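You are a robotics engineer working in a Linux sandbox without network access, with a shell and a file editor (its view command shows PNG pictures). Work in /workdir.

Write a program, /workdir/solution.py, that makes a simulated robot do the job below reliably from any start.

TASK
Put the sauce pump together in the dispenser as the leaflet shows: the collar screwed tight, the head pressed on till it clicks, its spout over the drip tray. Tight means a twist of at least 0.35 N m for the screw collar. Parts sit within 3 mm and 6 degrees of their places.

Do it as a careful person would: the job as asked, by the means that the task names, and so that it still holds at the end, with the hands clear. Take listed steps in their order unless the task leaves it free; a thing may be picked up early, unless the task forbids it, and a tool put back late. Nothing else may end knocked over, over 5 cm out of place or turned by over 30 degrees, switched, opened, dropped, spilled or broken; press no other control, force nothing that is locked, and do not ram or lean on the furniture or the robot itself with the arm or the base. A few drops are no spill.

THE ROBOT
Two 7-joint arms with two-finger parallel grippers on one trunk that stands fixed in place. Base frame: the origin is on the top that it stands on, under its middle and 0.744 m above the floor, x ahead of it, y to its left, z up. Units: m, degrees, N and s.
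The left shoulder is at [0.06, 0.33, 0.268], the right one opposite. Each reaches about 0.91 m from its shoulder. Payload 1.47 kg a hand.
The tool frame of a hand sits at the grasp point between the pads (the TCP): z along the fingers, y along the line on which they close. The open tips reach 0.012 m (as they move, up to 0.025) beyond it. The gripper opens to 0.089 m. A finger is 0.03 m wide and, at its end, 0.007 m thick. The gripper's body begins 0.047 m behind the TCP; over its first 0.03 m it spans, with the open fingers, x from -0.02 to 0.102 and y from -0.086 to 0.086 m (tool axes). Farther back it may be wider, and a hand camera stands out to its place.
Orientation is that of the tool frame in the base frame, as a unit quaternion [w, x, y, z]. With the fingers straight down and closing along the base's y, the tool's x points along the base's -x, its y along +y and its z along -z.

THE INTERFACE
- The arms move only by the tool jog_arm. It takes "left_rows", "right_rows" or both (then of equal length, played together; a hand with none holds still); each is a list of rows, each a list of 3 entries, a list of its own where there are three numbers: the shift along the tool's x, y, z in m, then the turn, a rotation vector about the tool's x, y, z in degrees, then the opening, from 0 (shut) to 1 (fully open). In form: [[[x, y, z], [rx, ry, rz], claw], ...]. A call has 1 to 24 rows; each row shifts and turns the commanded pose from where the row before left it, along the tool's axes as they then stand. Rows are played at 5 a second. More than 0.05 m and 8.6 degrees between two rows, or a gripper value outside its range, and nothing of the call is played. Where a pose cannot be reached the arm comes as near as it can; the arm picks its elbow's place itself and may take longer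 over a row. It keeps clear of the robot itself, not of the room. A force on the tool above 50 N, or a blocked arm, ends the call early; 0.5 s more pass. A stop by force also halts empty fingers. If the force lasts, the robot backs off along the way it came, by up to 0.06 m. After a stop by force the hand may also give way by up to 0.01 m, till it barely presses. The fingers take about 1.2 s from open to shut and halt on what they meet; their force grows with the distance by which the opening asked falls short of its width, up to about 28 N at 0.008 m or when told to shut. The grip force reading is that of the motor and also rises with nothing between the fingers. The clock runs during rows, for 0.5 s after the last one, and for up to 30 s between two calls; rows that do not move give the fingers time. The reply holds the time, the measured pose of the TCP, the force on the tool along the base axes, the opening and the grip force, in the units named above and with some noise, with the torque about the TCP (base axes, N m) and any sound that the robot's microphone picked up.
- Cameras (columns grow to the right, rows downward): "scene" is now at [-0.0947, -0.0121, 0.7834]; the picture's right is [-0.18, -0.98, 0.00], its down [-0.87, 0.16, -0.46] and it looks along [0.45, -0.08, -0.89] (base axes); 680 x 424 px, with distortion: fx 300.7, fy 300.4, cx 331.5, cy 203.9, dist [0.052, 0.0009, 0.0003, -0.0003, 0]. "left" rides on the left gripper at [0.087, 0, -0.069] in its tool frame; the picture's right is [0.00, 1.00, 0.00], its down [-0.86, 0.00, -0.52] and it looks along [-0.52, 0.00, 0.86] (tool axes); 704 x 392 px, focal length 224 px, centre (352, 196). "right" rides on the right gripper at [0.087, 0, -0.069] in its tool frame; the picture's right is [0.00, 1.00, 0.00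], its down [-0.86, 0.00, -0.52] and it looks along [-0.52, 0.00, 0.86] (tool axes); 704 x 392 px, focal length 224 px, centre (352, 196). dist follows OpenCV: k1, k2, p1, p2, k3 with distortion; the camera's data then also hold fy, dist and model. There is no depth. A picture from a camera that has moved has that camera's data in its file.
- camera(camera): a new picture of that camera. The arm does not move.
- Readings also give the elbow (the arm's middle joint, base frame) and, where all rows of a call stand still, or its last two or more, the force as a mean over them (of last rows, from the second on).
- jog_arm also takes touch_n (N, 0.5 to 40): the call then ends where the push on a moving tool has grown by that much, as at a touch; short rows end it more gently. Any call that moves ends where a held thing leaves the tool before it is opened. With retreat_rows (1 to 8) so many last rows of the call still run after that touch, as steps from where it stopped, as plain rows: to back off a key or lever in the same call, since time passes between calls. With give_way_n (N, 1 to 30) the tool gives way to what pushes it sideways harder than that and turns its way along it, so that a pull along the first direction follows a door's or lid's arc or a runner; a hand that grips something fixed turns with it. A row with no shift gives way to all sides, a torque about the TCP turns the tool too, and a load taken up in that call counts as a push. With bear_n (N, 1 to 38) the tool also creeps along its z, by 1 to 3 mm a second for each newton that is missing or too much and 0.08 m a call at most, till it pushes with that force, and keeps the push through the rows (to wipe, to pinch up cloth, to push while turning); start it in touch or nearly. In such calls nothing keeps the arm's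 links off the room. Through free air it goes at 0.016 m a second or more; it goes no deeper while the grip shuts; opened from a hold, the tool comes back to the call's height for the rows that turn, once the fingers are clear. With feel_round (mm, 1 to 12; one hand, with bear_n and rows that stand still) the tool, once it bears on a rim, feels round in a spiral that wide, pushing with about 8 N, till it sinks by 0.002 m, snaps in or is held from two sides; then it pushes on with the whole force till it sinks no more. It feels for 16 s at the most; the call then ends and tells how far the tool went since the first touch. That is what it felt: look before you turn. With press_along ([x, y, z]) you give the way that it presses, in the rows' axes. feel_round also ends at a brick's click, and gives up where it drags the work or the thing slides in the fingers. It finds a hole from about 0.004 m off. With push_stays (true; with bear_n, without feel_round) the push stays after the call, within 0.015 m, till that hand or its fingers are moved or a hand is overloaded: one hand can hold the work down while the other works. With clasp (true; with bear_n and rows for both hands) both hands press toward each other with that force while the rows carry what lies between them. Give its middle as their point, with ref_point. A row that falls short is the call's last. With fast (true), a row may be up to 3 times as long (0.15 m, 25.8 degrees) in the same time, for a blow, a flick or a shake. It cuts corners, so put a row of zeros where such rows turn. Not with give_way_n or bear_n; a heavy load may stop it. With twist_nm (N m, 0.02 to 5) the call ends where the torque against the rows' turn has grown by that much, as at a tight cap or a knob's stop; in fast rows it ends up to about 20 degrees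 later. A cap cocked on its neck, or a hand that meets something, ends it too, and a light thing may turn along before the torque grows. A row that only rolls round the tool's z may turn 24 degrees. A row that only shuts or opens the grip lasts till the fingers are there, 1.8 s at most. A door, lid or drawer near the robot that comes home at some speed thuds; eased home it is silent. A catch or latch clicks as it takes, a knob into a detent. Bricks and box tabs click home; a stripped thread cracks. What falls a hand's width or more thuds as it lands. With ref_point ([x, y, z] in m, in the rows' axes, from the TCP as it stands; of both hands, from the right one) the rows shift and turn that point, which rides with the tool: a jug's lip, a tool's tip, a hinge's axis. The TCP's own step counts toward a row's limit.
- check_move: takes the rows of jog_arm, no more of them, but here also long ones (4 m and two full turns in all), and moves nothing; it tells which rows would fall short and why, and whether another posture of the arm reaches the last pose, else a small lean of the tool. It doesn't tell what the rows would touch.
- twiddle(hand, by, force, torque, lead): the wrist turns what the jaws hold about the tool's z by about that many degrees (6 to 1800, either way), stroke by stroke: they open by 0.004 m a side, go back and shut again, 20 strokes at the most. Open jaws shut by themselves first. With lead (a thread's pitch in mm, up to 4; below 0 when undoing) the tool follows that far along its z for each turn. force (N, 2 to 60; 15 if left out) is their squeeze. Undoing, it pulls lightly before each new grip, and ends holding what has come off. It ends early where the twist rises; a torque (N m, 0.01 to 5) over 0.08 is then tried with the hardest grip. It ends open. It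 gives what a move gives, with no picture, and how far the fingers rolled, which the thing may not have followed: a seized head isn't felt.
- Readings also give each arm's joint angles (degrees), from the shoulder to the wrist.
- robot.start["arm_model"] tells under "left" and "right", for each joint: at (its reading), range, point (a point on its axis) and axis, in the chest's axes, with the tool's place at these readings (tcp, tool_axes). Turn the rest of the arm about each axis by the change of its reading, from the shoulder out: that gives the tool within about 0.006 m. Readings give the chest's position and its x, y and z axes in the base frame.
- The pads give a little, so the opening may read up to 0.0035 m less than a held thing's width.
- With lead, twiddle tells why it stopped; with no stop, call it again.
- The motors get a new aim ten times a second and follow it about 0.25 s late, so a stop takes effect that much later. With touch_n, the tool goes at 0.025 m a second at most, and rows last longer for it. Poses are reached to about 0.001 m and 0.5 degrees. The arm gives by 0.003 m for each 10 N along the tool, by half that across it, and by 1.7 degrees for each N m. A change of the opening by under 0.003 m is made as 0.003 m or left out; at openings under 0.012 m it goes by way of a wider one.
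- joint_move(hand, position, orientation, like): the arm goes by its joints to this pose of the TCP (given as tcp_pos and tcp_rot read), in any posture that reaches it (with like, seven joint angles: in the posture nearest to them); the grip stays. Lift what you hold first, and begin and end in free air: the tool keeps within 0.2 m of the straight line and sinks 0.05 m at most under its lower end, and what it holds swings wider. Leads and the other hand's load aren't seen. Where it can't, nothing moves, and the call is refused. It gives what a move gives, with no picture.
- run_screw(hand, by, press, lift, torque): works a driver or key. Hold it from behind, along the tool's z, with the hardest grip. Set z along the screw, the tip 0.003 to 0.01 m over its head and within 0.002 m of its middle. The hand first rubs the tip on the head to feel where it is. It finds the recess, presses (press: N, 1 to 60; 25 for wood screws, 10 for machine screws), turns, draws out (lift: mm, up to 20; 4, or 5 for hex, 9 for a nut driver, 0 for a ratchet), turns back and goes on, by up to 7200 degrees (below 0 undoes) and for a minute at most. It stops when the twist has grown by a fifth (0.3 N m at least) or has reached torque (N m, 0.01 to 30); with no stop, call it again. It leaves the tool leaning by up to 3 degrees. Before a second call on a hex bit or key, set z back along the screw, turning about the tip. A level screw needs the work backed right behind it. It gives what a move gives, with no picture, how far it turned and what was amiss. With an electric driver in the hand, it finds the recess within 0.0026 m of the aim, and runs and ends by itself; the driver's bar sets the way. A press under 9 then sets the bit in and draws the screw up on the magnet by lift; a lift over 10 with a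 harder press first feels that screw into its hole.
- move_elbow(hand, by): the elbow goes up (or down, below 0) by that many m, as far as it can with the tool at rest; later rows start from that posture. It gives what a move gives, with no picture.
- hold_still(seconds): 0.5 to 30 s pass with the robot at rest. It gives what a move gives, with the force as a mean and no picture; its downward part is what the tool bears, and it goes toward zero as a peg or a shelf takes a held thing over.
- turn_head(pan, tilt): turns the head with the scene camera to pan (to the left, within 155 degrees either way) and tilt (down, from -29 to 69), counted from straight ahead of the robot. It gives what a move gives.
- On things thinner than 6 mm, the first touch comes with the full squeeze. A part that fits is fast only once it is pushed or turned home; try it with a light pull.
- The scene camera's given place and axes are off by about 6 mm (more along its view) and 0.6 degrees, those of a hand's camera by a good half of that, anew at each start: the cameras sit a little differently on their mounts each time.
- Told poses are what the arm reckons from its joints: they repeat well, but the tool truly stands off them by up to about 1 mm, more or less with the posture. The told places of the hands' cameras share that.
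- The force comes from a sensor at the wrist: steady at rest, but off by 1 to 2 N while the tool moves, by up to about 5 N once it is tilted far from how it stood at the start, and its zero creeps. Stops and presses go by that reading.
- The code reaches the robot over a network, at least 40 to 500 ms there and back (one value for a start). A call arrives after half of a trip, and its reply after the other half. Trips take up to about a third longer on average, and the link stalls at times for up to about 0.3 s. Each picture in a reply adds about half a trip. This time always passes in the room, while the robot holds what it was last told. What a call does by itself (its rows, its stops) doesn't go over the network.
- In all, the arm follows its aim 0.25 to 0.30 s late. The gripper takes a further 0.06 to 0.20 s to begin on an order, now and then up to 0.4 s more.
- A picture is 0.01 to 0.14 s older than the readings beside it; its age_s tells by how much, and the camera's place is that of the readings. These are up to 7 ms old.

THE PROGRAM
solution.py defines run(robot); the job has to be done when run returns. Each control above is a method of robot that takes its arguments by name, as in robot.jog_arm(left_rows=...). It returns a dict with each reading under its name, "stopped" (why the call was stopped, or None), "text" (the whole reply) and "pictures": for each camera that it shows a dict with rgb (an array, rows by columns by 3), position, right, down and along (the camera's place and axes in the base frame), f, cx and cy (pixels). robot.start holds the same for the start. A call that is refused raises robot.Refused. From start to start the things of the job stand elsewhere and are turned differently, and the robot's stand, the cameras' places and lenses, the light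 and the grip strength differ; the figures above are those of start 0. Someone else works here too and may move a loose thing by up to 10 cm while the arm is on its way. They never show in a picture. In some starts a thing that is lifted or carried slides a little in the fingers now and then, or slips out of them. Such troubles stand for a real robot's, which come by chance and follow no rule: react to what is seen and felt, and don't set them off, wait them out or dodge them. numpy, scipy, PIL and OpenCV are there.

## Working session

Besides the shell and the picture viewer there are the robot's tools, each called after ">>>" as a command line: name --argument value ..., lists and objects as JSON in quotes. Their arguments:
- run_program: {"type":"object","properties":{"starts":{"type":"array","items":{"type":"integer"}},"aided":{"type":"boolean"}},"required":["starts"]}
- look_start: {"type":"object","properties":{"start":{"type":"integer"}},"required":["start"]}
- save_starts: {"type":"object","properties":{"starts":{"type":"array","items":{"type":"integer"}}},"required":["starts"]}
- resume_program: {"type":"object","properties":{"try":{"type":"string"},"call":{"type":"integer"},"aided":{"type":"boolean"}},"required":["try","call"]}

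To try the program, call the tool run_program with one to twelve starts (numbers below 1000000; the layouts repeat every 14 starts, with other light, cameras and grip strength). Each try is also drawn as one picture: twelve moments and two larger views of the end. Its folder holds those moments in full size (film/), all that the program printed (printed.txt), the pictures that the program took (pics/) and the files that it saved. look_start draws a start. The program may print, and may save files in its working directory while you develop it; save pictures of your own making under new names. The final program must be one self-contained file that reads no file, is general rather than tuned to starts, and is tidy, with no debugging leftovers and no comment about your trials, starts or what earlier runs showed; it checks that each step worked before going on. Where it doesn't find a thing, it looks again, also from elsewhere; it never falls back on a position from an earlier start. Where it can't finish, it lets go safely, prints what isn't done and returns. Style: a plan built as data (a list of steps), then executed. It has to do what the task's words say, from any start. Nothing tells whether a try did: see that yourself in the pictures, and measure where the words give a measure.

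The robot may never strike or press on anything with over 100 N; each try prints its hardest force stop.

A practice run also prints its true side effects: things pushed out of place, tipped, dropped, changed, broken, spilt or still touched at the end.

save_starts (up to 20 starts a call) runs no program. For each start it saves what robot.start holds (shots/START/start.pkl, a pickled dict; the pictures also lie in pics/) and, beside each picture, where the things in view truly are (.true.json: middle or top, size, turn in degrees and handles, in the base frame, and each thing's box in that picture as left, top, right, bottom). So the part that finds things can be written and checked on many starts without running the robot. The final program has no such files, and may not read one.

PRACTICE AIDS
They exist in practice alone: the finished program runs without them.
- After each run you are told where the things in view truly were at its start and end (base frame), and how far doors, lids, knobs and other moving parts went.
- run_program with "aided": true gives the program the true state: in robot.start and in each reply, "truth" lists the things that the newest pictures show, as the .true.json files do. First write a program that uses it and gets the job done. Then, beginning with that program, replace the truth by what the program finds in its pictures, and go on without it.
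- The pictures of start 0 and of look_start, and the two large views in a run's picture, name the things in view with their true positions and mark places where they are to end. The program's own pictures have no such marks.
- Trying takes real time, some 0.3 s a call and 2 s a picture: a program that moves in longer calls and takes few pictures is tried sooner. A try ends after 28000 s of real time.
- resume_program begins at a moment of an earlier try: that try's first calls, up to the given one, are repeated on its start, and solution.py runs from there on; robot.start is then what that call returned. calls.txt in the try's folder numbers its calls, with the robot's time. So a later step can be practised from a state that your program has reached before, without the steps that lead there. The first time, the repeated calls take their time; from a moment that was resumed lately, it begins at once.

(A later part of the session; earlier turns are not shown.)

```bash
cd /workdir && cat src/80_handling.py src/75_survey.py dev/tail_common.py dev/tail_a.py dev/build.py dev/lg.sh
```

```text
# ---------------------------------------------------------------- handling the parts

TOUCH = 4  # N


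def carried(hand):
    return hand.load.moved(hand.pose)


def bring(hand, pose, pace=0.025, **stops):
    """Moves the held part in a straight line to a pose; tells why it stopped early, if it did."""
    return hand.glide(pose @ inverse(hand.load.pose), pace, **stops)


def size_up(hand, errand, views):
    """Takes a closer look at the part, and gives the pose in which to grasp it."""
    room, shape = hand.rig.room, errand.thing.shape
    views.append(hand.look())
    review(room, views, shape)
    if shape not in room.loose:
        raise Setback(f"the {shape.name} is not where it was")
    thing = room.loose[shape]
    if np.linalg.norm(thing.corners - errand.thing.corners, axis=1).max() > 0.012:
        raise Setback(f"the {shape.name} has moved")
    return thing.pose @ errand.grasp


def pick_up(errand):
    """Goes to the part, checks on it twice on the way down, grips it and lifts it."""
    hand, part = errand.hand, PARTS[errand.thing.shape]
    room, views = hand.rig.room, []
    room.loose[part.shape] = errand.thing
    hand.back_off()
    hand.open_to(part.opening)
    hand.visit(errand.departure, errand.arrival)
    grasp = size_up(hand, errand, views)
    hand.glide(shift(errand.lift * (part.depth + 0.015) / LIFT) @ grasp)
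    grasp = size_up(hand, errand, views)
    hand.glide(shift(errand.lift * (part.depth + 0.004) / LIFT) @ grasp)
    hand.glide(grasp, touch_n=TOUCH)
    if hand.pose[2, 3] > grasp[2, 3] + 0.003:
        hand.shunned.append(errand.departure)
        raise Setback(f"the fingers met something on their way to the {part.shape.name}")
    hand.open_to(0)
    log("   gripped", part.shape.name, hand.width, hand.reading("grasp_force"), hand.reading("force"))  #dbg
    if abs(hand.width - part.width) > 0.004:
        hand.open_to(part.opening)
        hand.shunned.append(errand.departure)
        raise Setback(f"the fingers did not close on the {part.shape.name}")
    load = room.loose.pop(part.shape).moved(inverse(hand.pose))
    hand.load = load.moved(shift(-(load.middle @ Y) * Y))
    hand.errand, hand.grip = errand, hand.width
    TAG[0] = "grip " + part.shape.name; hand.look()  #dbg
    bring(hand, shift(0.012 * unit(errand.lift)) @ carried(hand).pose, 0.006)
    bring(hand, shift(errand.lift * 0.88) @ carried(hand).pose)


def let_go(hand):
    """Opens the fingers and draws them back up, clear of the part."""
    hand.open_to(PARTS[hand.load.shape].opening)
    hand.back_off()


def set_down(hand, place):
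    """Puts the held part on the counter at the place below it."""
    room = hand.rig.room
    bring(hand, shift(0.012 * Z) @ place)
    bring(hand, shift(-0.01 * Z) @ place, 0.003, touch_n=TOUCH)
    room.loose[hand.load.shape] = settled(room, carried(hand))
    let_go(hand)


def fetch(rig, part):
    """Brings the part, upright, over the dispenser; gives the hand that holds it."""
    room = rig.room
    for _ in range(5):
        if part.shape not in room.loose:
            survey(rig, {part.shape}, room.lost.get(part.shape, room.dispenser.middle), 0.1, [])
        job = rig, part, room.loose[part.shape]
        direct = errand_to_pump(*job)
        errand = direct or errand_to_stand(*job) or errand_to_lay(*job) or errand_to_clear(*job)
        if errand is None:
            raise Setback(f"no hand can take the {part.shape.name} where it lies")
        log("errand", errand.thing.shape.name, errand.hand.name, bool(direct), round(errand.cost, 1), "tilt", round(180 - lean(errand.grasp)), "lean", round(lean(errand.thing.pose)), errand.departure.round(), errand.arrival.round())  #dbg
        TAG[0] = "pick " + part.shape.name  #dbg
        pick_up(errand)
        errand.hand.travel(errand.arrival)
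        if direct:
            return errand.hand
        set_down(errand.hand, errand.place)
    raise Setback(f"the {part.shape.name} cannot be brought to the dispenser")
# ---------------------------------------------------------------- looking round

LOOK_HEIGHT = 0.21
MOST_VIEWS = 16


def sharpness(distance):
    """How surely a hand camera would show the smallest part from a distance."""
    return np.clip((0.52 - distance) / 0.2, 0, 1)


def unblocked(room, eye, points, balls):
    """Which points neither the furniture nor the robot's balls hide from the eye."""
    rays, middles = points - eye, balls[:, :3] - eye
    along = np.clip(unit(rays) @ middles.T, 0, np.linalg.norm(rays, axis=1)[:, None])
    free = (unit(rays)[:, None] * along[..., None] - middles) ** 2 @ np.ones(3) > balls[:, 3] ** 2
    return free.all(1) & ~np.any([thing.hides(points, eye) for thing in room.furniture], axis=0)


def plan_lookouts(rig):
    """Gives each hand the postures from which it can safely look down on the counter."""
    places = shift(rig.room.cells(0.08) + LOOK_HEIGHT * Z)
    poses = (places[:, None] @ turn(Z, span(0, 315, 45)) @ DOWN).reshape(-1, 4, 4)
    for hand in rig.hands:
        postures, _ = hand.postures(poses, swings=[0])
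        spare = hand.room_to_spare(postures, FULL_OPENING, level=rig.room.clutter, alone=True)
        apart = np.linalg.norm((hand.tool(postures)[:, :3, 3] - hand.other.base)[:, :2], axis=1)
        hand.lookouts = postures[(spare.min(1) > ROUTE_MARGIN) & (apart > 0.25)
                                 & (hand.strain(postures) < 0.5)]


def best_lookouts(hand, points, worth, earlier):
    """The hand's lookouts with their merit: what they show of the points, from a new side."""
    cameras = hand.tool(hand.lookouts) @ hand.mount.pose
    x, y, z = np.moveaxis(carry(inverse(cameras), points), -1, 0)
    framed = (abs(x) < 1.3 * z) & (abs(y + 0.1 * z) < 0.66 * z)
    gains = worth * framed * sharpness(np.sqrt(x * x + y * y + z * z))
    gains /= (1 + sweep(hand.lookouts, hand.posture) / 250 + hand.misgiving(hand.lookouts))[:, None]
    for view in earlier:
        change = np.linalg.norm((cameras - view.pose)[:, :3] @ (0, 0.1, 0, 1), axis=1)
        gains *= np.minimum(change / 0.12, 1)[:, None]
    found = []
    for k in np.argsort(-gains.sum(1))[:120]:
        near, posture = gains[k] > 0, hand.lookouts[k]
        free = unblocked(hand.rig.room, cameras[k, :3, 3], points[near], hand.blinds(posture))
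        found.append((gains[k, near] @ free, hand, posture))
    return found


def look_at(hands, points, worth, earlier):
    """Takes the best new view of the points that one of the hands can get to."""
    options = [entry for hand in hands for entry in best_lookouts(hand, points, worth, earlier)]
    for _, hand, posture in sorted(options, key=lambda entry: -entry[0])[:24:4]:
        try:
            hand.visit(posture)
            return hand.look()
        except Setback as setback:
            print(f"Going to look: {setback}.")
    raise Setback("no hand can get to a place to look from")


def calibrate(hand):
    """Finds the camera's true place from the fingers and from views of the dispenser."""
    room, views = hand.rig.room, []
    points = carry(room.dispenser.pose, np.vstack([SCREWS + 0.004 * Z, circle(0.113, 0.06, 8)]))
    for _ in range(3):
        views.append(look_at([hand], points, 1, views))
        if len(views) == 1:
            centre_on_fingers(views[0])
            room.dispenser, _ = refit(room.dispenser, views)
        room.dispenser = align(room.dispenser, views, slack(.01, .01, .01, rz=2), calibrate=True)
        for view in views:
            view.uncover()
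        log("   calibrate", hand.name, fmt(inverse(NOMINAL) @ hand.mount.pose), fmt(room.dispenser.pose), support(room.dispenser, views))  #dbg
    return views


def survey(rig, wanted, centre, spread, views):
    """Looks round, nearer the centre first, until the wanted parts are found for sure."""
    room, guesses = rig.room, []
    cells = room.cells(0.03, border=0.015) + 0.012 * Z
    for _ in range(MOST_VIEWS):
        if views:
            guesses = recognise(room, views, wanted)
            wanted = wanted - set(room.loose)
            if not wanted:
                return
        points = np.vstack([cells, *(thing.middle for thing in guesses)])
        worth = np.exp(-np.linalg.norm(points - centre, axis=1) / spread)
        guessed = np.arange(len(points)) >= len(cells)
        worth[guessed] = 0.1 * worth.sum()
        for view in views:
            seen = view.shows(points) * sharpness(np.linalg.norm(points - view.eye, axis=1))
            worth *= 1 - np.where(guessed, 0.6, 0.95) * seen
        views.append(look_at(rig.hands, points, worth, views))
    raise Setback("I cannot find the " + ", ".join(shape.name for shape in wanted))
import pickle, time
np.set_printoptions(precision=4, suppress=True, linewidth=200)
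NOMINAL=frame(Rotation.from_matrix(np.array([[0,1,0],[-0.8563,0,-0.5165],[-0.5165,0,0.8563]]).T).as_matrix(),[0.087,0,-0.069])
def fmt(T): return (T[:3,3]*1000).round(1).tolist(),Rotation.from_matrix(T[:3,:3]).as_rotvec(degrees=True).round(2).tolist()
COUNT=[0]; TAG=['']; TRUTH={}
def state(rig):
    r=rig.room
    return dict(dispenser=r.dispenser.pose.copy(),leaflet=r.leaflet and r.leaflet.pose.copy(),stand=r.stand and r.stand.pose.copy(),loose={k.name:t.pose.copy() for k,t in r.loose.items()},fitted={k.name:t.copy() for k,t in r.fitted.items()},mounts={h.name:h.mount.pose.copy() for h in rig.hands},bases=[h.base for h in rig.hands])
def record(hand, view, reply):
    pic=dict(reply['pictures'][hand.name]); pic['png']=cv2.imencode('.png',pic.pop('rgb'))[1]
    for t in reply.get('truth',[]): TRUTH[t['name']]=t
    pickle.dump(dict(pic=pic,hand=hand.name,carrier=view.carrier,balls=view.balls,width=view.width,truth=reply.get('truth'),tag=TAG[0],load=hand.load and (hand.load.shape.name,hand.load.pose.copy()),state=state(hand.rig),time=hand.rig.reply['time']),open('v%03d.pkl'%COUNT[0],'wb'))
    log('   picture',COUNT[0],hand.name,TAG[0],'t=%.0f'%hand.rig.reply['time'],'cpu=%.0f'%time.process_time())
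    COUNT[0]+=1
_print=print
def log(*a):
    with open('log.txt','a') as f: _print(*a,file=f)
def print(*a):
    _print(*a); log('>>',*a)
NAMES={'pump barrel':BARREL,'valve ball':BALL,'pump spring':SPRING,'pump plunger':PLUNGER,'portion ring':RING,'screw collar':COLLAR,'pump head':HEAD}
def wrong(thing, pose=np.eye(4)):
    for n,t in TRUTH.items():
        if NAMES.get(n) is thing.shape:
            c=thing.corners; lo,hi=thing.shape.corners.min(0),thing.shape.corners.max(0); mid=carry(thing.pose,((lo+hi)/2)[None])[0]
            if thing.shape is HEAD: mid=carry(thing.pose,np.array([[.0345,0,.0145]]))[0]
            return 'err',((mid-t['centre'])@pose[:3,:3]*1000).round(1).tolist(),'lean %.1f/%s'%(lean(thing.pose),t['tilt']),'yaw %.0f'%wrap(heading(thing.pose[:3,0])-t['yaw']+90) if thing.shape is HEAD else ''
def begin(robot):
    rig=Rig(robot); view=rig.overview()
    dispenser,s=find_dispenser(view)
    room=rig.room=Room(dispenser,[h.base for h in rig.hands])
    room.leaflet,s=find_leaflet(room,[view]); room.stand,s=find_stand(room,[view])
    plan_lookouts(rig); views=[]; TAG[0]='survey'
    for h in rig.hands: views+=calibrate(h)
    room.leaflet,a=refit(room.leaflet,views,pallor); room.stand,b=refit(room.stand,views); log('furniture',a,b)
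    survey(rig,set(PARTS),room.dispenser.middle,0.3,views)
    for t in room.loose.values(): log('found',t.shape.name,wrong(t))
    return rig
def resumed(robot,d,f='end.pkl',load=None):
    s=int(d.split('start')[-1]); import os
    D=pickle.load(open(f'/workdir/{d}/start.pkl' if os.path.exists(f'/workdir/{d}/start.pkl') else f'/workdir/shots/{s}/start.pkl','rb'))
    class R: pass
    r=R(); r.start=D; rig=Rig(r); rig.robot=robot; rig.call('hold_still',seconds=0.5)
    S=pickle.load(open(f'/workdir/{d}/{f}','rb')); V=S; S=S.get('state',S); B={s.name:s for s in PARTS}
    room=rig.room=Room(Thing(DISPENSER,S['dispenser']),S['bases']); room.leaflet=Thing(LEAFLET,S['leaflet']); room.stand=Thing(STAND,S['stand'])
    room.loose={B[k]:Thing(B[k],v) for k,v in S['loose'].items()}; room.fitted={B[k]:v for k,v in S["fitted"].items()}
    for h in rig.hands:
        h.mount.pose=S['mounts'][h.name]; h.claw=min(1,h.width/FULL_OPENING); h.perch=h.pose[:3,3]
        if V.get('load') and V['hand']==h.name: h.load=Thing(B[V['load'][0]],V['load'][1]); h.claw=0
    plan_lookouts(rig)
    return rig
def keep_start(robot):
    pickle.dump({**robot.start,'pictures':{k:{a:b for a,b in p.items() if a!='rgb'} for k,p in robot.start['pictures'].items()}},open('start.pkl','wb'))
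def keep_state(rig,n):
    pickle.dump(state(rig),open('end.pkl','wb')); pickle.dump(state(rig),open('s%02d.pkl'%n,'wb'))
PROBE=[lambda h:'']
def probe_head(hand):
    r=hand.rig.robot.camera(camera=hand.name)
    return [(t['tilt'],t['centre'][2]) for t in r['truth'] if t['name']=='pump head']
def run(robot):
    d,f={0:('runs/024_start142','v047.pkl'),1:('runs/023_start137','v045.pkl')}[int(robot.start['time']<450)]
    rig=resumed(robot,d,f); hand=[h for h in rig.hands if h.load][0]; part=PARTS[HEAD]; PROBE[0]=probe_head
    hand.errand=Errand(0,hand,None,None,None,None,part.seated(rig.room).pose,None); hand.grip=hand.width
    regard(hand); lower_in(hand,part); push_down(hand,part,foot_height(hand)-part.seat,MODE)
    rig.room.fitted[HEAD]=shift(foot_height(hand)*Z); let_go(hand); inspect(rig,part)
    if not rig.clicked: press_home(rig,part); inspect(rig,part)
MODE=15
import glob,sys,re
def text(debug=True):
    parts=[]
    for f in sorted(glob.glob('/workdir/src/*.py')):
        L=open(f).read().rstrip('\n').split('\n')
        if not debug: L=[l for l in L if not l.rstrip().endswith('#dbg')]
        parts.append('\n'.join(L))
    return '\n\n\n'.join(parts)+'\n'
if __name__=='__main__':
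    mode=sys.argv[1] if len(sys.argv)>1 else 'dev'
    if mode=='final': open('/workdir/solution.py','w').write(text(False))
    else:
        t=text(True); open('/workdir/dev/sol.py','w').write(t)
        if mode!='lib': open('/workdir/solution.py','w').write(t+'\n\n'+open('/workdir/dev/tail_common.py').read()+'\n'+open('/workdir/dev/tail_%s.py'%mode).read())
for d in "$@"; do echo "== $d"; grep -E "${P:-errand|in hand|fitted|lowered|inspect|stroke|>>|Error}" $d/log.txt | cut -c1-${W:-170}; grep -A12 Traceback $d/printed.txt; done
```

```bash
cd /workdir && cat src/00_head.py src/10_geometry.py src/20_shapes.py src/30_vision.py
```

```text
"""Puts the sauce pump together in its dispenser, in the order of the leaflet.

The scene camera finds the dispenser and the furniture.  The hand cameras, calibrated
on their own fingers, find the parts and check every step.  Each part is fetched by
the arm and with the grasp that keep clear of everything both where it lies and at
the dispenser.  Lengths are in m, angles in degrees, poses are 4 x 4 matrices.
"""
import itertools
from dataclasses import dataclass, replace
from functools import cached_property, lru_cache

import cv2
import numpy as np
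from scipy.sparse.csgraph import dijkstra
from scipy.spatial import ConvexHull
from scipy.spatial.transform import Rotation


class Setback(Exception):
    """Something did not work this time and may be tried again."""

# ---------------------------------------------------------------- geometry

X, Y, Z = np.eye(3)


def unit(vectors):
    return vectors / (np.linalg.norm(vectors, axis=-1, keepdims=True) + 1e-12)


def shift(offset):
    """The pose, or stack of poses, that shifts by offset."""
    offset = np.asarray(offset, float)
    pose = np.tile(np.eye(4), offset.shape[:-1] + (1, 1))
    pose[..., :3, 3] = offset
    return pose


def turn(axis, degrees):
    """The pose, or stack of poses, that turns about an axis through the origin."""
    angle = np.radians(degrees)[..., None, None]
    skew = np.zeros((4, 4))
    skew[:3, :3] = np.cross(np.eye(3), axis)
    return np.eye(4) + np.sin(angle) * skew + (1 - np.cos(angle)) * (skew @ skew)


def frame(rotation, origin):
    pose = shift(origin)
    pose[:3, :3] = rotation
    return pose


def twist(step):
    """The pose for a shift and a rotation vector in radians."""
    return frame(Rotation.from_rotvec(step[3:]).as_matrix(), step[:3])


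def carry(pose, points):
    return points @ np.swapaxes(pose[..., :3, :3], -1, -2) + pose[..., None, :3, 3]


def wrap(degrees):
    return (degrees + 180) % 360 - 180


def heading(vector):
    return np.degrees(np.arctan2(vector[..., 1], vector[..., 0]))


def lean(pose):
    """How far the z axis of a pose is from upright."""
    return np.degrees(np.arccos(np.clip(pose[2, 2], -1, 1)))


def span(low, high, step):
    return np.linspace(low, high, int(round((high - low) / step)) + 1)


def grid(*axes):
    return np.stack(np.meshgrid(*axes, indexing="ij"), -1).reshape(-1, len(axes)).astype(float)


def patch(reach, step):
    """Level offsets that fill a square."""
    side = span(-reach, reach, step)
    return grid(side, side, [0])


inverse = np.linalg.inv
DOWN = turn(Y, 180)


class Solid:
    """A convex body of one colour."""

    def __init__(self, corners, colour, spacing):
        hull = ConvexHull(corners)
        self.corners, self.colour = corners, colour
        self.planes = np.unique(hull.equations.round(6), axis=0)
        self.middle = (corners.min(0) + corners.max(0)) / 2
        self.radius = np.linalg.norm(corners - self.middle, axis=1).max()
        samples = []
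        for face, neighbours in enumerate(hull.neighbors):
            for opposite, other in enumerate(neighbours):
                normals = hull.equations[[face, other], :3]
                if other > face and normals[0] @ normals[1] < 0.9999:
                    a, b = corners[np.delete(hull.simplices[face], opposite)]
                    count = int(np.ceil(np.linalg.norm(b - a) / spacing))
                    samples += [(a + (b - a) * (k + 0.5) / count, unit(b - a), *normals)
                                for k in range(count)]
        self.edges = np.array(samples).transpose(1, 0, 2)
        self.core = self.middle + 0.8 * (corners - self.middle)

    def distance(self, points):
        return (points @ self.planes[:, :3].T + self.planes[:, 3]).max(-1)

    def outline(self, eye):
        """Points and tangents of the creases and of the silhouette."""
        points, along, one, other = self.edges
        sight = eye - points
        facing = ((one * sight).sum(1) > 0).astype(int) + ((other * sight).sum(1) > 0)
        crease = (one * other).sum(1) < 0.6
        keep = (facing == 1) | (crease & (facing == 2))
        tangents = np.where(crease[:, None], along, unit(np.cross(one + other, sight)))
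        return points[keep], tangents[keep]

    def hides(self, points, eye):
        outside = points @ self.planes[:, :3].T + self.planes[:, 3] + 3e-4
        rate = (eye - points) @ self.planes[:, :3].T
        crossing = -outside / np.where(abs(rate) < 1e-12, 1e-12, rate)
        enter = np.where(rate < 0, crossing, 0).max(1)
        leave = np.where(rate >= 0, crossing, 1).min(1)
        return np.maximum(enter, 0) < np.minimum(leave, 1)


def box(xs, ys, zs, colour=None, spacing=0.008):
    return Solid(grid(xs, ys, zs), colour, spacing)


def circle(z, radius, count=32):
    angle = np.arange(count) * 2 * np.pi / count
    return np.c_[radius * np.cos(angle), radius * np.sin(angle), np.full(count, z)]


def drum(profile, colour=None, pose=np.eye(4), count=24):
    """A solid of revolution from (height, radius) pairs."""
    rings = [circle(z, radius / np.cos(np.pi / count), count) for z, radius in profile]
    size = max(radius for _, radius in profile)
    return Solid(carry(pose, np.vstack(rings)), colour, max(0.002, size * 7 / count))


@dataclass(frozen=True, eq=False)
class Shape:
    """Convex solids, and the rims of the holes in them."""
    name: str
    solids: tuple
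    rims: tuple = ()

    @cached_property
    def corners(self):
        return np.vstack([solid.corners for solid in self.solids])

    @cached_property
    def height(self):
        return self.corners[:, 2].max()

    def hides(self, points, eye):
        return np.any([solid.hides(points, eye) for solid in self.solids], axis=0)

    def outline(self, eye):
        pieces = [solid.outline(eye) for solid in self.solids]
        pieces += [(points, unit(np.cross(Z, points))) for points in self.rims]
        points, tangents = (np.vstack(column) for column in zip(*pieces))
        seen = ~self.hides(points, eye)
        return points[seen], tangents[seen]


@dataclass(eq=False)
class Thing:
    shape: Shape
    pose: np.ndarray

    @property
    def middle(self):
        return self.pose[:3, 3] + self.pose[:3, 2] * self.shape.height / 2

    @property
    def corners(self):
        return carry(self.pose, self.shape.corners)

    def moved(self, motion):
        return Thing(self.shape, motion @ self.pose)

    def local(self, points):
        return (points - self.pose[:3, 3]) @ self.pose[:3, :3]

    def outline(self, eye):
        points, tangents = self.shape.outline(self.local(eye))
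        return carry(self.pose, points), tangents @ self.pose[:3, :3].T

    def hides(self, points, eye):
        return self.shape.hides(self.local(points), self.local(eye))

    def distance(self, points, horizon=0.12):
        """Distance of points from the thing, told no farther than the horizon."""
        local = self.local(points)
        distance = np.full(points.shape[:-1], horizon)
        for solid in self.shape.solids:
            near = ((local - solid.middle) ** 2).sum(-1) < (solid.radius + horizon) ** 2
            distance[near] = np.minimum(distance[near], solid.distance(local[near]))
        return distance
# ---------------------------------------------------------------- what the things look like

WHITE, STEEL, BLACK, GREEN, FLOOR = range(1, 6)


def rod(start, end, radius, colour):
    run = np.subtract(end, start)
    pose = shift(start) @ turn(Y, 90 - np.degrees(np.arctan2(run[2], run[0])))
    return drum([(0, radius), (np.linalg.norm(run), radius)], colour, pose, 12)


BARREL = Shape("barrel", (
    drum([(0, .0068), (.022, .0068)], WHITE),
    drum([(.022, .0068), (.033, .0154), (.094, .0154)], WHITE),
    drum([(.094, .0194), (.107, .0194)], WHITE)), (circle(.107, .0125),))
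BALL = Shape("ball", (
    drum([(.007 * (1 - np.cos(a)), .007 * np.sin(a)) for a in np.radians(span(4, 176, 21.5))],
         STEEL, count=16),))
SPRING = Shape("spring", (drum([(0, .0108), (.042, .0108)], STEEL),))
PLUNGER = Shape("plunger", (
    drum([(0, .0115), (.015, .0115)], WHITE),
    drum([(.015, .006), (.055, .006)], STEEL),
    drum([(.055, .0048), (.0645, .0048), (.0655, .004)], STEEL, count=16)))
COLLAR = Shape("collar", (drum([(0, .0253), (.028, .0253)], BLACK, count=32),),
               (circle(.028, .007), circle(0, .021)))
RING = Shape("portion ring", (drum([(0, .0123), (.014, .0123)], GREEN),),
             (circle(.014, .007), circle(0, .007)))
HEAD = Shape("head", (
    drum([(0, .0152), (.0197, .0152)], WHITE),
    drum([(.0197, .0179), (.0265, .0179), (.029, .016)], GREEN),
    rod((.014, 0, .014), (.076, 0, .017), .004, WHITE),
    rod((.076, 0, .017), (.083, 0, .004), .004, WHITE)))

DISPENSER = Shape("dispenser", (
    box((-.07, .125), (-.075, .075), (-.003, 0), FLOOR),
    box((.062, .118), (-.048, .048), (0, .005), FLOOR),
    drum([(0, .055), (.09, .055)], count=48),
    drum([(.09, .0565), (.0945, .0565)], count=48),
    drum([(.0945, .02), (.11, .02)])), (circle(.11, .0162),))
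DEPTH, LENGTH = (-.465, .385), (-.65, .65)  # the counter that the dispenser is screwed to
SCREWS = grid((-.06, .1155), (-.0655, .0655), [0])
FITTINGS = Shape("screws", tuple(drum([(0, .0035), (.002, .0035)], pose=shift(screw), count=8)
                                 for screw in SCREWS))
STAND = Shape("drying stand", (
    box((-.104, .104), (-.0315, .0315), (0, .008), FLOOR),
    drum([(.008, .0195), (.062, .0195)], pose=shift(-.075 * X)),
    drum([(.008, .006), (.016, .006)], count=12),
    drum([(.008, .006), (.016, .006)], pose=shift(.07 * X), count=12)))
CARD = np.array([(x, y, z) for x in (-.21, .21) for y, z in ((-.0965, 0), (.038, .265))])
LEAFLET = Shape("leaflet", (Solid(np.vstack([CARD, CARD + .001 * Y]), None, .012),))
TENT = Shape("leaflet with its prop", (
    Solid(np.vstack([CARD, grid((-.21, .21), [.0965], [0])]), None, .02),))
FOOTPLATE = Shape("footplate", (box((-.075, .075), (-.075, .075), (-.012, .004)),
                                drum([(0, .065), (.016, .065)])))

FULL_OPENING = 0.0887


def fingertip(width):
    """How far the fingertips reach beyond the TCP at an opening."""
    return np.sqrt(0.055 ** 2 - (width / 2 - 0.0087) ** 2) - 0.030


@lru_cache(maxsize=None)
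def fingers(width):
    """The two finger plates with their pads, in the tool frame."""
    tip, solids = fingertip(width), []
    for side in (1, -1):
        face, seam, back = side * (width / 2 + np.array([0.0003, 0.002, 0.008]))
        solids += [box((-.015, .015), (seam, back), (tip - .04, tip), spacing=0.002),
                   box((-.014, .014), (face, seam), (tip - .039, tip - .001), spacing=0.002)]
    return Shape("fingers", tuple(solids))
# ---------------------------------------------------------------- pictures and edges

BINS = 12
IN_PLACE = np.zeros((1, 3))
MOUNT_SLACK = np.r_[[0.005] * 3, np.radians([0.4] * 3)]


def slack(x=0.0, y=0.0, z=0.0, rx=0.0, ry=0.0, rz=0.0):
    """How far a pose may be off, along and about three axes."""
    return np.r_[x, y, z, np.radians([rx, ry, rz])] + 1e-6


@dataclass(eq=False)
class Mount:
    """Where a camera sits on what carries it."""
    pose: np.ndarray


def told_pose(picture):
    axes = np.transpose([picture[key] for key in ("right", "down", "along")])
    return frame(Rotation.from_matrix(axes).as_matrix(), picture["position"])


class View:
    """A picture without distortion, its camera, and the balls of the robot that block it."""

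    def __init__(self, picture, carrier, mount, balls, width=None):
        self.carrier, self.mount, self.balls, self.width = carrier, mount, balls, width
        self.focal = np.array([picture["f"], picture.get("fy", picture["f"])])
        self.centre = np.array([picture["cx"], picture["cy"]]) - 0.5
        self.rgb = np.asarray(picture["rgb"], np.uint8)
        self.field = np.full(self.rgb.shape[:2], 255, np.uint8)
        if "dist" in picture:
            lens = np.vstack([np.c_[np.diag(self.focal), self.centre], Z]), np.array(picture["dist"])
            self.rgb, self.field = cv2.undistort(self.rgb, *lens), cv2.undistort(self.field, *lens)
        if width is not None:
            self.field[int(0.87 * len(self.field)):] = 0  # the gripper's own body
        self.size = np.array(self.rgb.shape[1::-1])
        self.corners = {}
        self.uncover()

    @property
    def pose(self):
        return self.carrier @ self.mount.pose

    @property
    def eye(self):
        return self.pose[:3, 3]

    def project(self, points):
        local = (points - self.eye) @ self.pose[:3, :3]
        return local[..., :2] / np.maximum(local[..., 2:], 1e-4) * self.focal + self.centre

    def on_level(self, pixels, z):
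        """Where the rays through pixels meet a level plane."""
        rays = np.c_[(pixels - self.centre) / self.focal, np.ones(len(pixels))] @ self.pose[:3, :3].T
        return self.eye + rays * (z - self.eye[2]) / np.minimum(rays[:, 2:], -1e-3)

    def index(self, points):
        """Row and column of the pixels that show points."""
        pixels = np.clip(np.rint(self.project(points)), 0, self.size - 1).astype(int)
        return pixels[..., 1], pixels[..., 0]

    def paint(self, canvas, points, value):
        """Fills the outline of the points' convex hull, as far as it lies before the camera."""
        depth = (points - self.eye) @ self.pose[:3, 2] - 0.01
        front, back = depth > 0, depth <= 0
        if front.any():
            share = (depth[front, None] / (depth[front, None] - depth[back]))[..., None]
            cuts = points[front, None] * (1 - share) + points[back] * share
            pixels = self.project(np.vstack([points[front], cuts.reshape(-1, 3)]))
            cv2.fillConvexPoly(canvas, cv2.convexHull(np.rint(pixels * 8).astype(np.int32)), value, shift=3)

    def uncover(self):
        """Works out, for each pixel, how far the view is free of the robot."""
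        self.range = np.full(self.rgb.shape[:2], 9.0, np.float32)
        sight, radii = self.balls[:, :3] - self.eye, self.balls[:, 3]
        distance, pose = np.linalg.norm(sight, axis=1), self.pose
        across = unit(np.cross(sight, pose[:3, 1]))
        axes = np.stack([across, np.cross(unit(sight), across), across], 1)
        for k in np.argsort(radii - distance):
            if sight[k] @ pose[:3, 2] > 1.1 * radii[k]:
                radius = radii[k] / np.sqrt(1 - (radii[k] / distance[k]) ** 2)
                rim = self.balls[k, :3] + circle(0, radius, 12) @ axes[k]
                self.paint(self.range, rim, distance[k] - 0.7 * radii[k])
        self.range = cv2.erode(self.range * (self.field == 255), np.ones((5, 5)), borderValue=0)

    def blot(self, thing, border):
        """The pixels that a thing and a border round it take up; of its floors, only the rims."""
        blot = np.zeros(self.field.shape, bool)
        for solid in thing.shape.solids:
            layer, outward = np.zeros_like(self.field), border * np.sign(solid.corners - solid.middle)
            self.paint(layer, carry(thing.pose, solid.corners + outward), 1)
            if solid.colour == FLOOR:
                face = (solid.corners - 1.5 * outward * (1, 1, 0))[outward[:, 2] > 0]
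                self.paint(layer, carry(thing.pose, face), 0)
            blot |= layer > 0
        return blot

    def cover(self, things, border=0.003, sparing=None):
        """Blanks out things that are accounted for, but not where a spared one stands before them."""
        self.uncover()
        spared = sparing and self.blot(sparing, 0.0015)
        for thing in things:
            blank = self.blot(thing, border)
            if sparing and not thing.hides(sparing.middle[None], self.eye)[0]:
                blank &= ~spared
            self.range[blank] = 0

    def read(self, image, points, *layers):
        """An image's values at points, and which of the points are shown."""
        rows, columns = self.index(points)
        shown = np.linalg.norm(points - self.eye, axis=-1) < self.range[rows, columns]
        return image[(*layers, rows, columns)], shown

    def shows(self, points):
        return self.read(self.range, points)[1]

    @cached_property
    def tone(self):
        return cv2.GaussianBlur(np.sqrt(self.rgb.astype(np.float32) / 255), (0, 0), 0.6)

    @cached_property
    def slopes(self):
        return [cv2.Scharr(self.tone, -1, *order, scale=1 / 32) for order in ((1, 0), (0, 1))]

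    @cached_property
    def edginess(self):
        """For each direction and pixel, how clear an edge runs there (0 to 255)."""
        du, dv = self.slopes
        uu, uv, vv = ((a * b).sum(2) for a, b in ((du, du), (du, dv), (dv, dv)))
        total = uu + vv
        floor = 0.02 ** 2 + 0.15 * cv2.dilate(total, np.ones((3, 3)))
        layers = []
        for angle in np.arange(BINS) * np.pi / BINS:
            cos, sin = float(np.cos(angle)), float(np.sin(angle))
            across = cos * cos * uu + 2 * cos * sin * uv + sin * sin * vv
            layers.append((255 * across / (across + 5 * (total - across) + floor)).clip(0, 255))
        return np.array(layers).astype(np.uint8)

    @cached_property
    def greenness(self):
        red, green, blue = np.moveaxis(np.log(self.tone + 0.05), 2, 0)
        return np.clip((green - np.maximum(red, blue) - 0.015) / 0.04, 0, 1)

    def stir(self, reach):
        """For each pixel, how strong an edge that is not blanked out lies within reach (0 to 1)."""
        du, dv = self.slopes
        strength = np.sqrt((du * du + dv * dv).sum(2)) * (self.range > 1)
        disc = cv2.getStructuringElement(cv2.MORPH_ELLIPSE, (2 * int(reach) + 1,) * 2)
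        return np.clip((cv2.dilate(strength, disc) - 0.03) / 0.06, 0, 1)

    def glitter(self, window):
        """How much the picture changes in every direction within a window (0 to 1)."""
        if window not in self.corners:
            change = cv2.cornerMinEigenVal(self.tone.mean(2), window).clip(0)
            self.corners[window] = change / (change + 0.012 ** 2)
        return self.corners[window]

    def outline(self, thing, screens=()):
        """The thing's edge points that no screen hides, and their normals in the picture."""
        points, tangents = thing.outline(self.eye)
        for screen in screens:
            seen = ~screen.hides(points, self.eye)
            points, tangents = points[seen], tangents[seen]
        along = unit(self.project(points + 1e-4 * tangents) - self.project(points))
        return points, np.c_[-along[:, 1], along[:, 0]]

    def silhouette(self, thing):
        """The points where the thing ends in the picture, and their outward normals."""
        points, normals = self.outline(thing)
        beyond = self.eye + 2 * (points - self.eye)
        aside = 0.0015 * normals @ self.pose[:3, :2].T
        ahead, behind = (thing.hides(beyond + side * aside, self.eye) for side in (1, -1))
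        return points[ahead != behind], (normals * np.where(ahead, -1, 1)[:, None])[ahead != behind]

    def step_across(self, image, points, outward, depth):
        """How much greater an image is just inside silhouette points than just outside."""
        pixels = self.project(points).astype(np.float32)
        inner, outer = (cv2.remap(image, pixels + (side * outward).astype(np.float32), None,
                                  cv2.INTER_LINEAR) for side in (-depth, depth))
        return inner - outer

    def nearest_edges(self, points, normals, reach):
        """Distance in pixels along the normals to the best edge nearby, and its weight."""
        steps = span(-reach - 1, reach + 1, 0.25)
        line = (self.project(points)[:, None] + steps[:, None] * normals[:, None]).astype(np.float32)
        tones = cv2.remap(self.tone, line[..., 0], line[..., 1], cv2.INTER_CUBIC,
                          borderMode=cv2.BORDER_REPLICATE)
        slope = np.linalg.norm(tones[:, 4:] - tones[:, :-4], axis=2)
        before, here, after, steps = slope[:, :-2], slope[:, 1:-1], slope[:, 2:], steps[3:-3]
        peaks = np.where((here >= before) & (here > after), here, 0)
        best = np.arange(len(points)), np.argmax(peaks * np.exp(-0.5 * (steps / reach) ** 2), 1)
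        bend = np.minimum(before[best] - 2 * here[best] + after[best], -1e-9)
        offset = steps[best[1]] + np.clip(0.125 * (before[best] - after[best]) / bend, -0.2, 0.2)
        return offset, np.clip(peaks[best] / 0.08, 0, 1)


def evidence(gauge):
    """Makes a measure for a thing at many offsets: the mean of what the gauge reads in the
    views, held down where they show little of it, the more so the stricter it is."""
    def measure(thing, views, offsets=IN_PLACE, strictness=0.25):
        found, asked = np.zeros(len(offsets)), 0.2
        for view in views:
            values, shown = gauge(thing, view, offsets[:, None])
            count = max(shown.shape[1], 1)
            share = shown.sum(1) / count
            found = found + share * (values * shown).sum(1) / count
            asked = asked + share * (share + strictness * (1 - share))
        return found / asked
    return measure


@evidence
def support(thing, view, offsets):
    """Edges along the thing's outline."""
    points, normals = view.outline(thing)
    bins = np.rint(heading(normals) * BINS / 180).astype(int) % BINS
    values, shown = view.read(view.edginess, points + offsets, bins)
    return values / 255, shown


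@evidence
def pallor(thing, view, offsets):
    """The thing standing out pale from its surroundings."""
    points, outward = view.silhouette(thing)
    step = view.step_across(np.log(view.tone[..., 2] + 0.1), points + offsets, outward, 2)
    return np.clip(step / 0.2, -1, 1), view.shows(points + offsets)


@evidence
def verdure(thing, view, offsets):
    """Green on the thing's green solid."""
    solid = next(solid for solid in thing.shape.solids if solid.colour == GREEN)
    return view.read(view.greenness, carry(thing.pose, solid.core) + offsets)


@evidence
def sparkle(thing, view, offsets):
    """Glints all over a steel thing, and none round it."""
    scale = view.focal[0] / np.linalg.norm(thing.middle - view.eye)
    glitter = view.glitter(2 * int(np.clip(0.002 * scale, 1, 4)) + 1)
    points, outward = view.silhouette(thing)
    outward = outward @ view.pose[:3, :2].T
    inner, shown = view.read(glitter, points - 0.002 * outward + offsets)
    outer = [np.multiply(*view.read(glitter, points + way * outward + offsets)) for way in (0.003, 0.005)]
    return inner - 0.8 * sum(outer), shown


def search(candidates, views, offsets, measure=support):
    """The candidate and offset that measure best, of equals the least moved, and that measure."""
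    scores = np.array([measure(thing, views, offsets) for thing in candidates])
    scores -= 0.001 * np.linalg.norm(offsets, axis=1)
    which, where = np.unravel_index(scores.argmax(), scores.shape)
    return candidates[which].moved(shift(offsets[where])), scores.max()


def align(thing, views, leeway, axes=np.eye(3), screens=(), calibrate=False,
          reaches=(3, 2, 2, 1.5, 1.5)):
    """Fits the thing's pose to the edges in the views, within a leeway along the given axes.

    With calibrate, the views' common mount is fitted too, also to the fingers that they show.
    """
    thing = replace(thing)
    stiffness = np.r_[leeway, MOUNT_SLACK if calibrate else slack()] ** -2.0
    gone = np.zeros(12)
    for reach in reaches:
        slopes, offsets, weights = [np.zeros((0, 12))], [[]], [[]]
        for view in views:
            points, normals = view.outline(thing, screens)
            shown = view.shows(points)
            sights = [(points[shown], normals[shown], 1)]
            if calibrate:
                sights.append((*finger_edges(view), 0))
            for points, normals, free in sights:
                if len(points):
                    offset, weight = view.nearest_edges(points, normals, reach)
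                    local = (points - view.eye) @ view.pose[:3, :3]
                    pull = normals * view.focal / local[:, 2:]
                    pull = np.c_[pull, -(pull * local[:, :2]).sum(1) / local[:, 2]]
                    push = free * pull @ view.pose[:3, :3].T
                    slopes.append(np.c_[push @ axes, np.cross(points - thing.middle, push) @ axes,
                                        -pull, -np.cross(local, pull)])
                    offsets.append(offset)
                    weights.append(weight ** 2)
        slopes, offsets, weights = (np.concatenate(rows) for rows in (slopes, offsets, weights))
        step = np.zeros(12)
        for scale in (reach, reach / 2, reach / 3, reach / 4):
            trust = weights / (1 + ((offsets - slopes @ step) / scale) ** 2)
            step = np.linalg.solve(slopes.T * trust @ slopes + np.diag(stiffness),
                                   slopes.T * trust @ offsets - stiffness * gone)
        gone += step
        pivot = frame(axes, thing.middle)
        thing.pose = pivot @ twist(step[:6]) @ inverse(pivot) @ thing.pose
        if calibrate:
            views[0].mount.pose = views[0].mount.pose @ twist(step[6:])
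    return thing


def finger_edges(view):
    """The points and normals where a hand camera sees its own fingertips against the scene."""
    own = Thing(fingers(view.width), view.carrier)
    points, outward = view.silhouette(own)
    local = own.local(points)
    depth = np.where(abs(local[:, 1]) > view.width / 2 + 0.004, 0.015, 0.03)
    keep = local[:, 2] > fingertip(view.width) - depth
    return points[keep], outward[keep]


def centre_on_fingers(view):
    """Shifts a hand camera's mount roughly into place: where its dark fingers show best."""
    points, outward = finger_edges(view)
    offsets = grid(*[span(-0.012, 0.012, 0.0008)] * 3)
    points = points - (offsets @ view.pose[:3, :3].T)[:, None]
    step = view.step_across(np.log(view.tone.max(2) + 0.05), points, outward, 1.5)
    view.mount.pose = view.mount.pose @ shift(offsets[np.clip(step, -0.4, 0.4).sum(1).argmin()])
    view.uncover()
```

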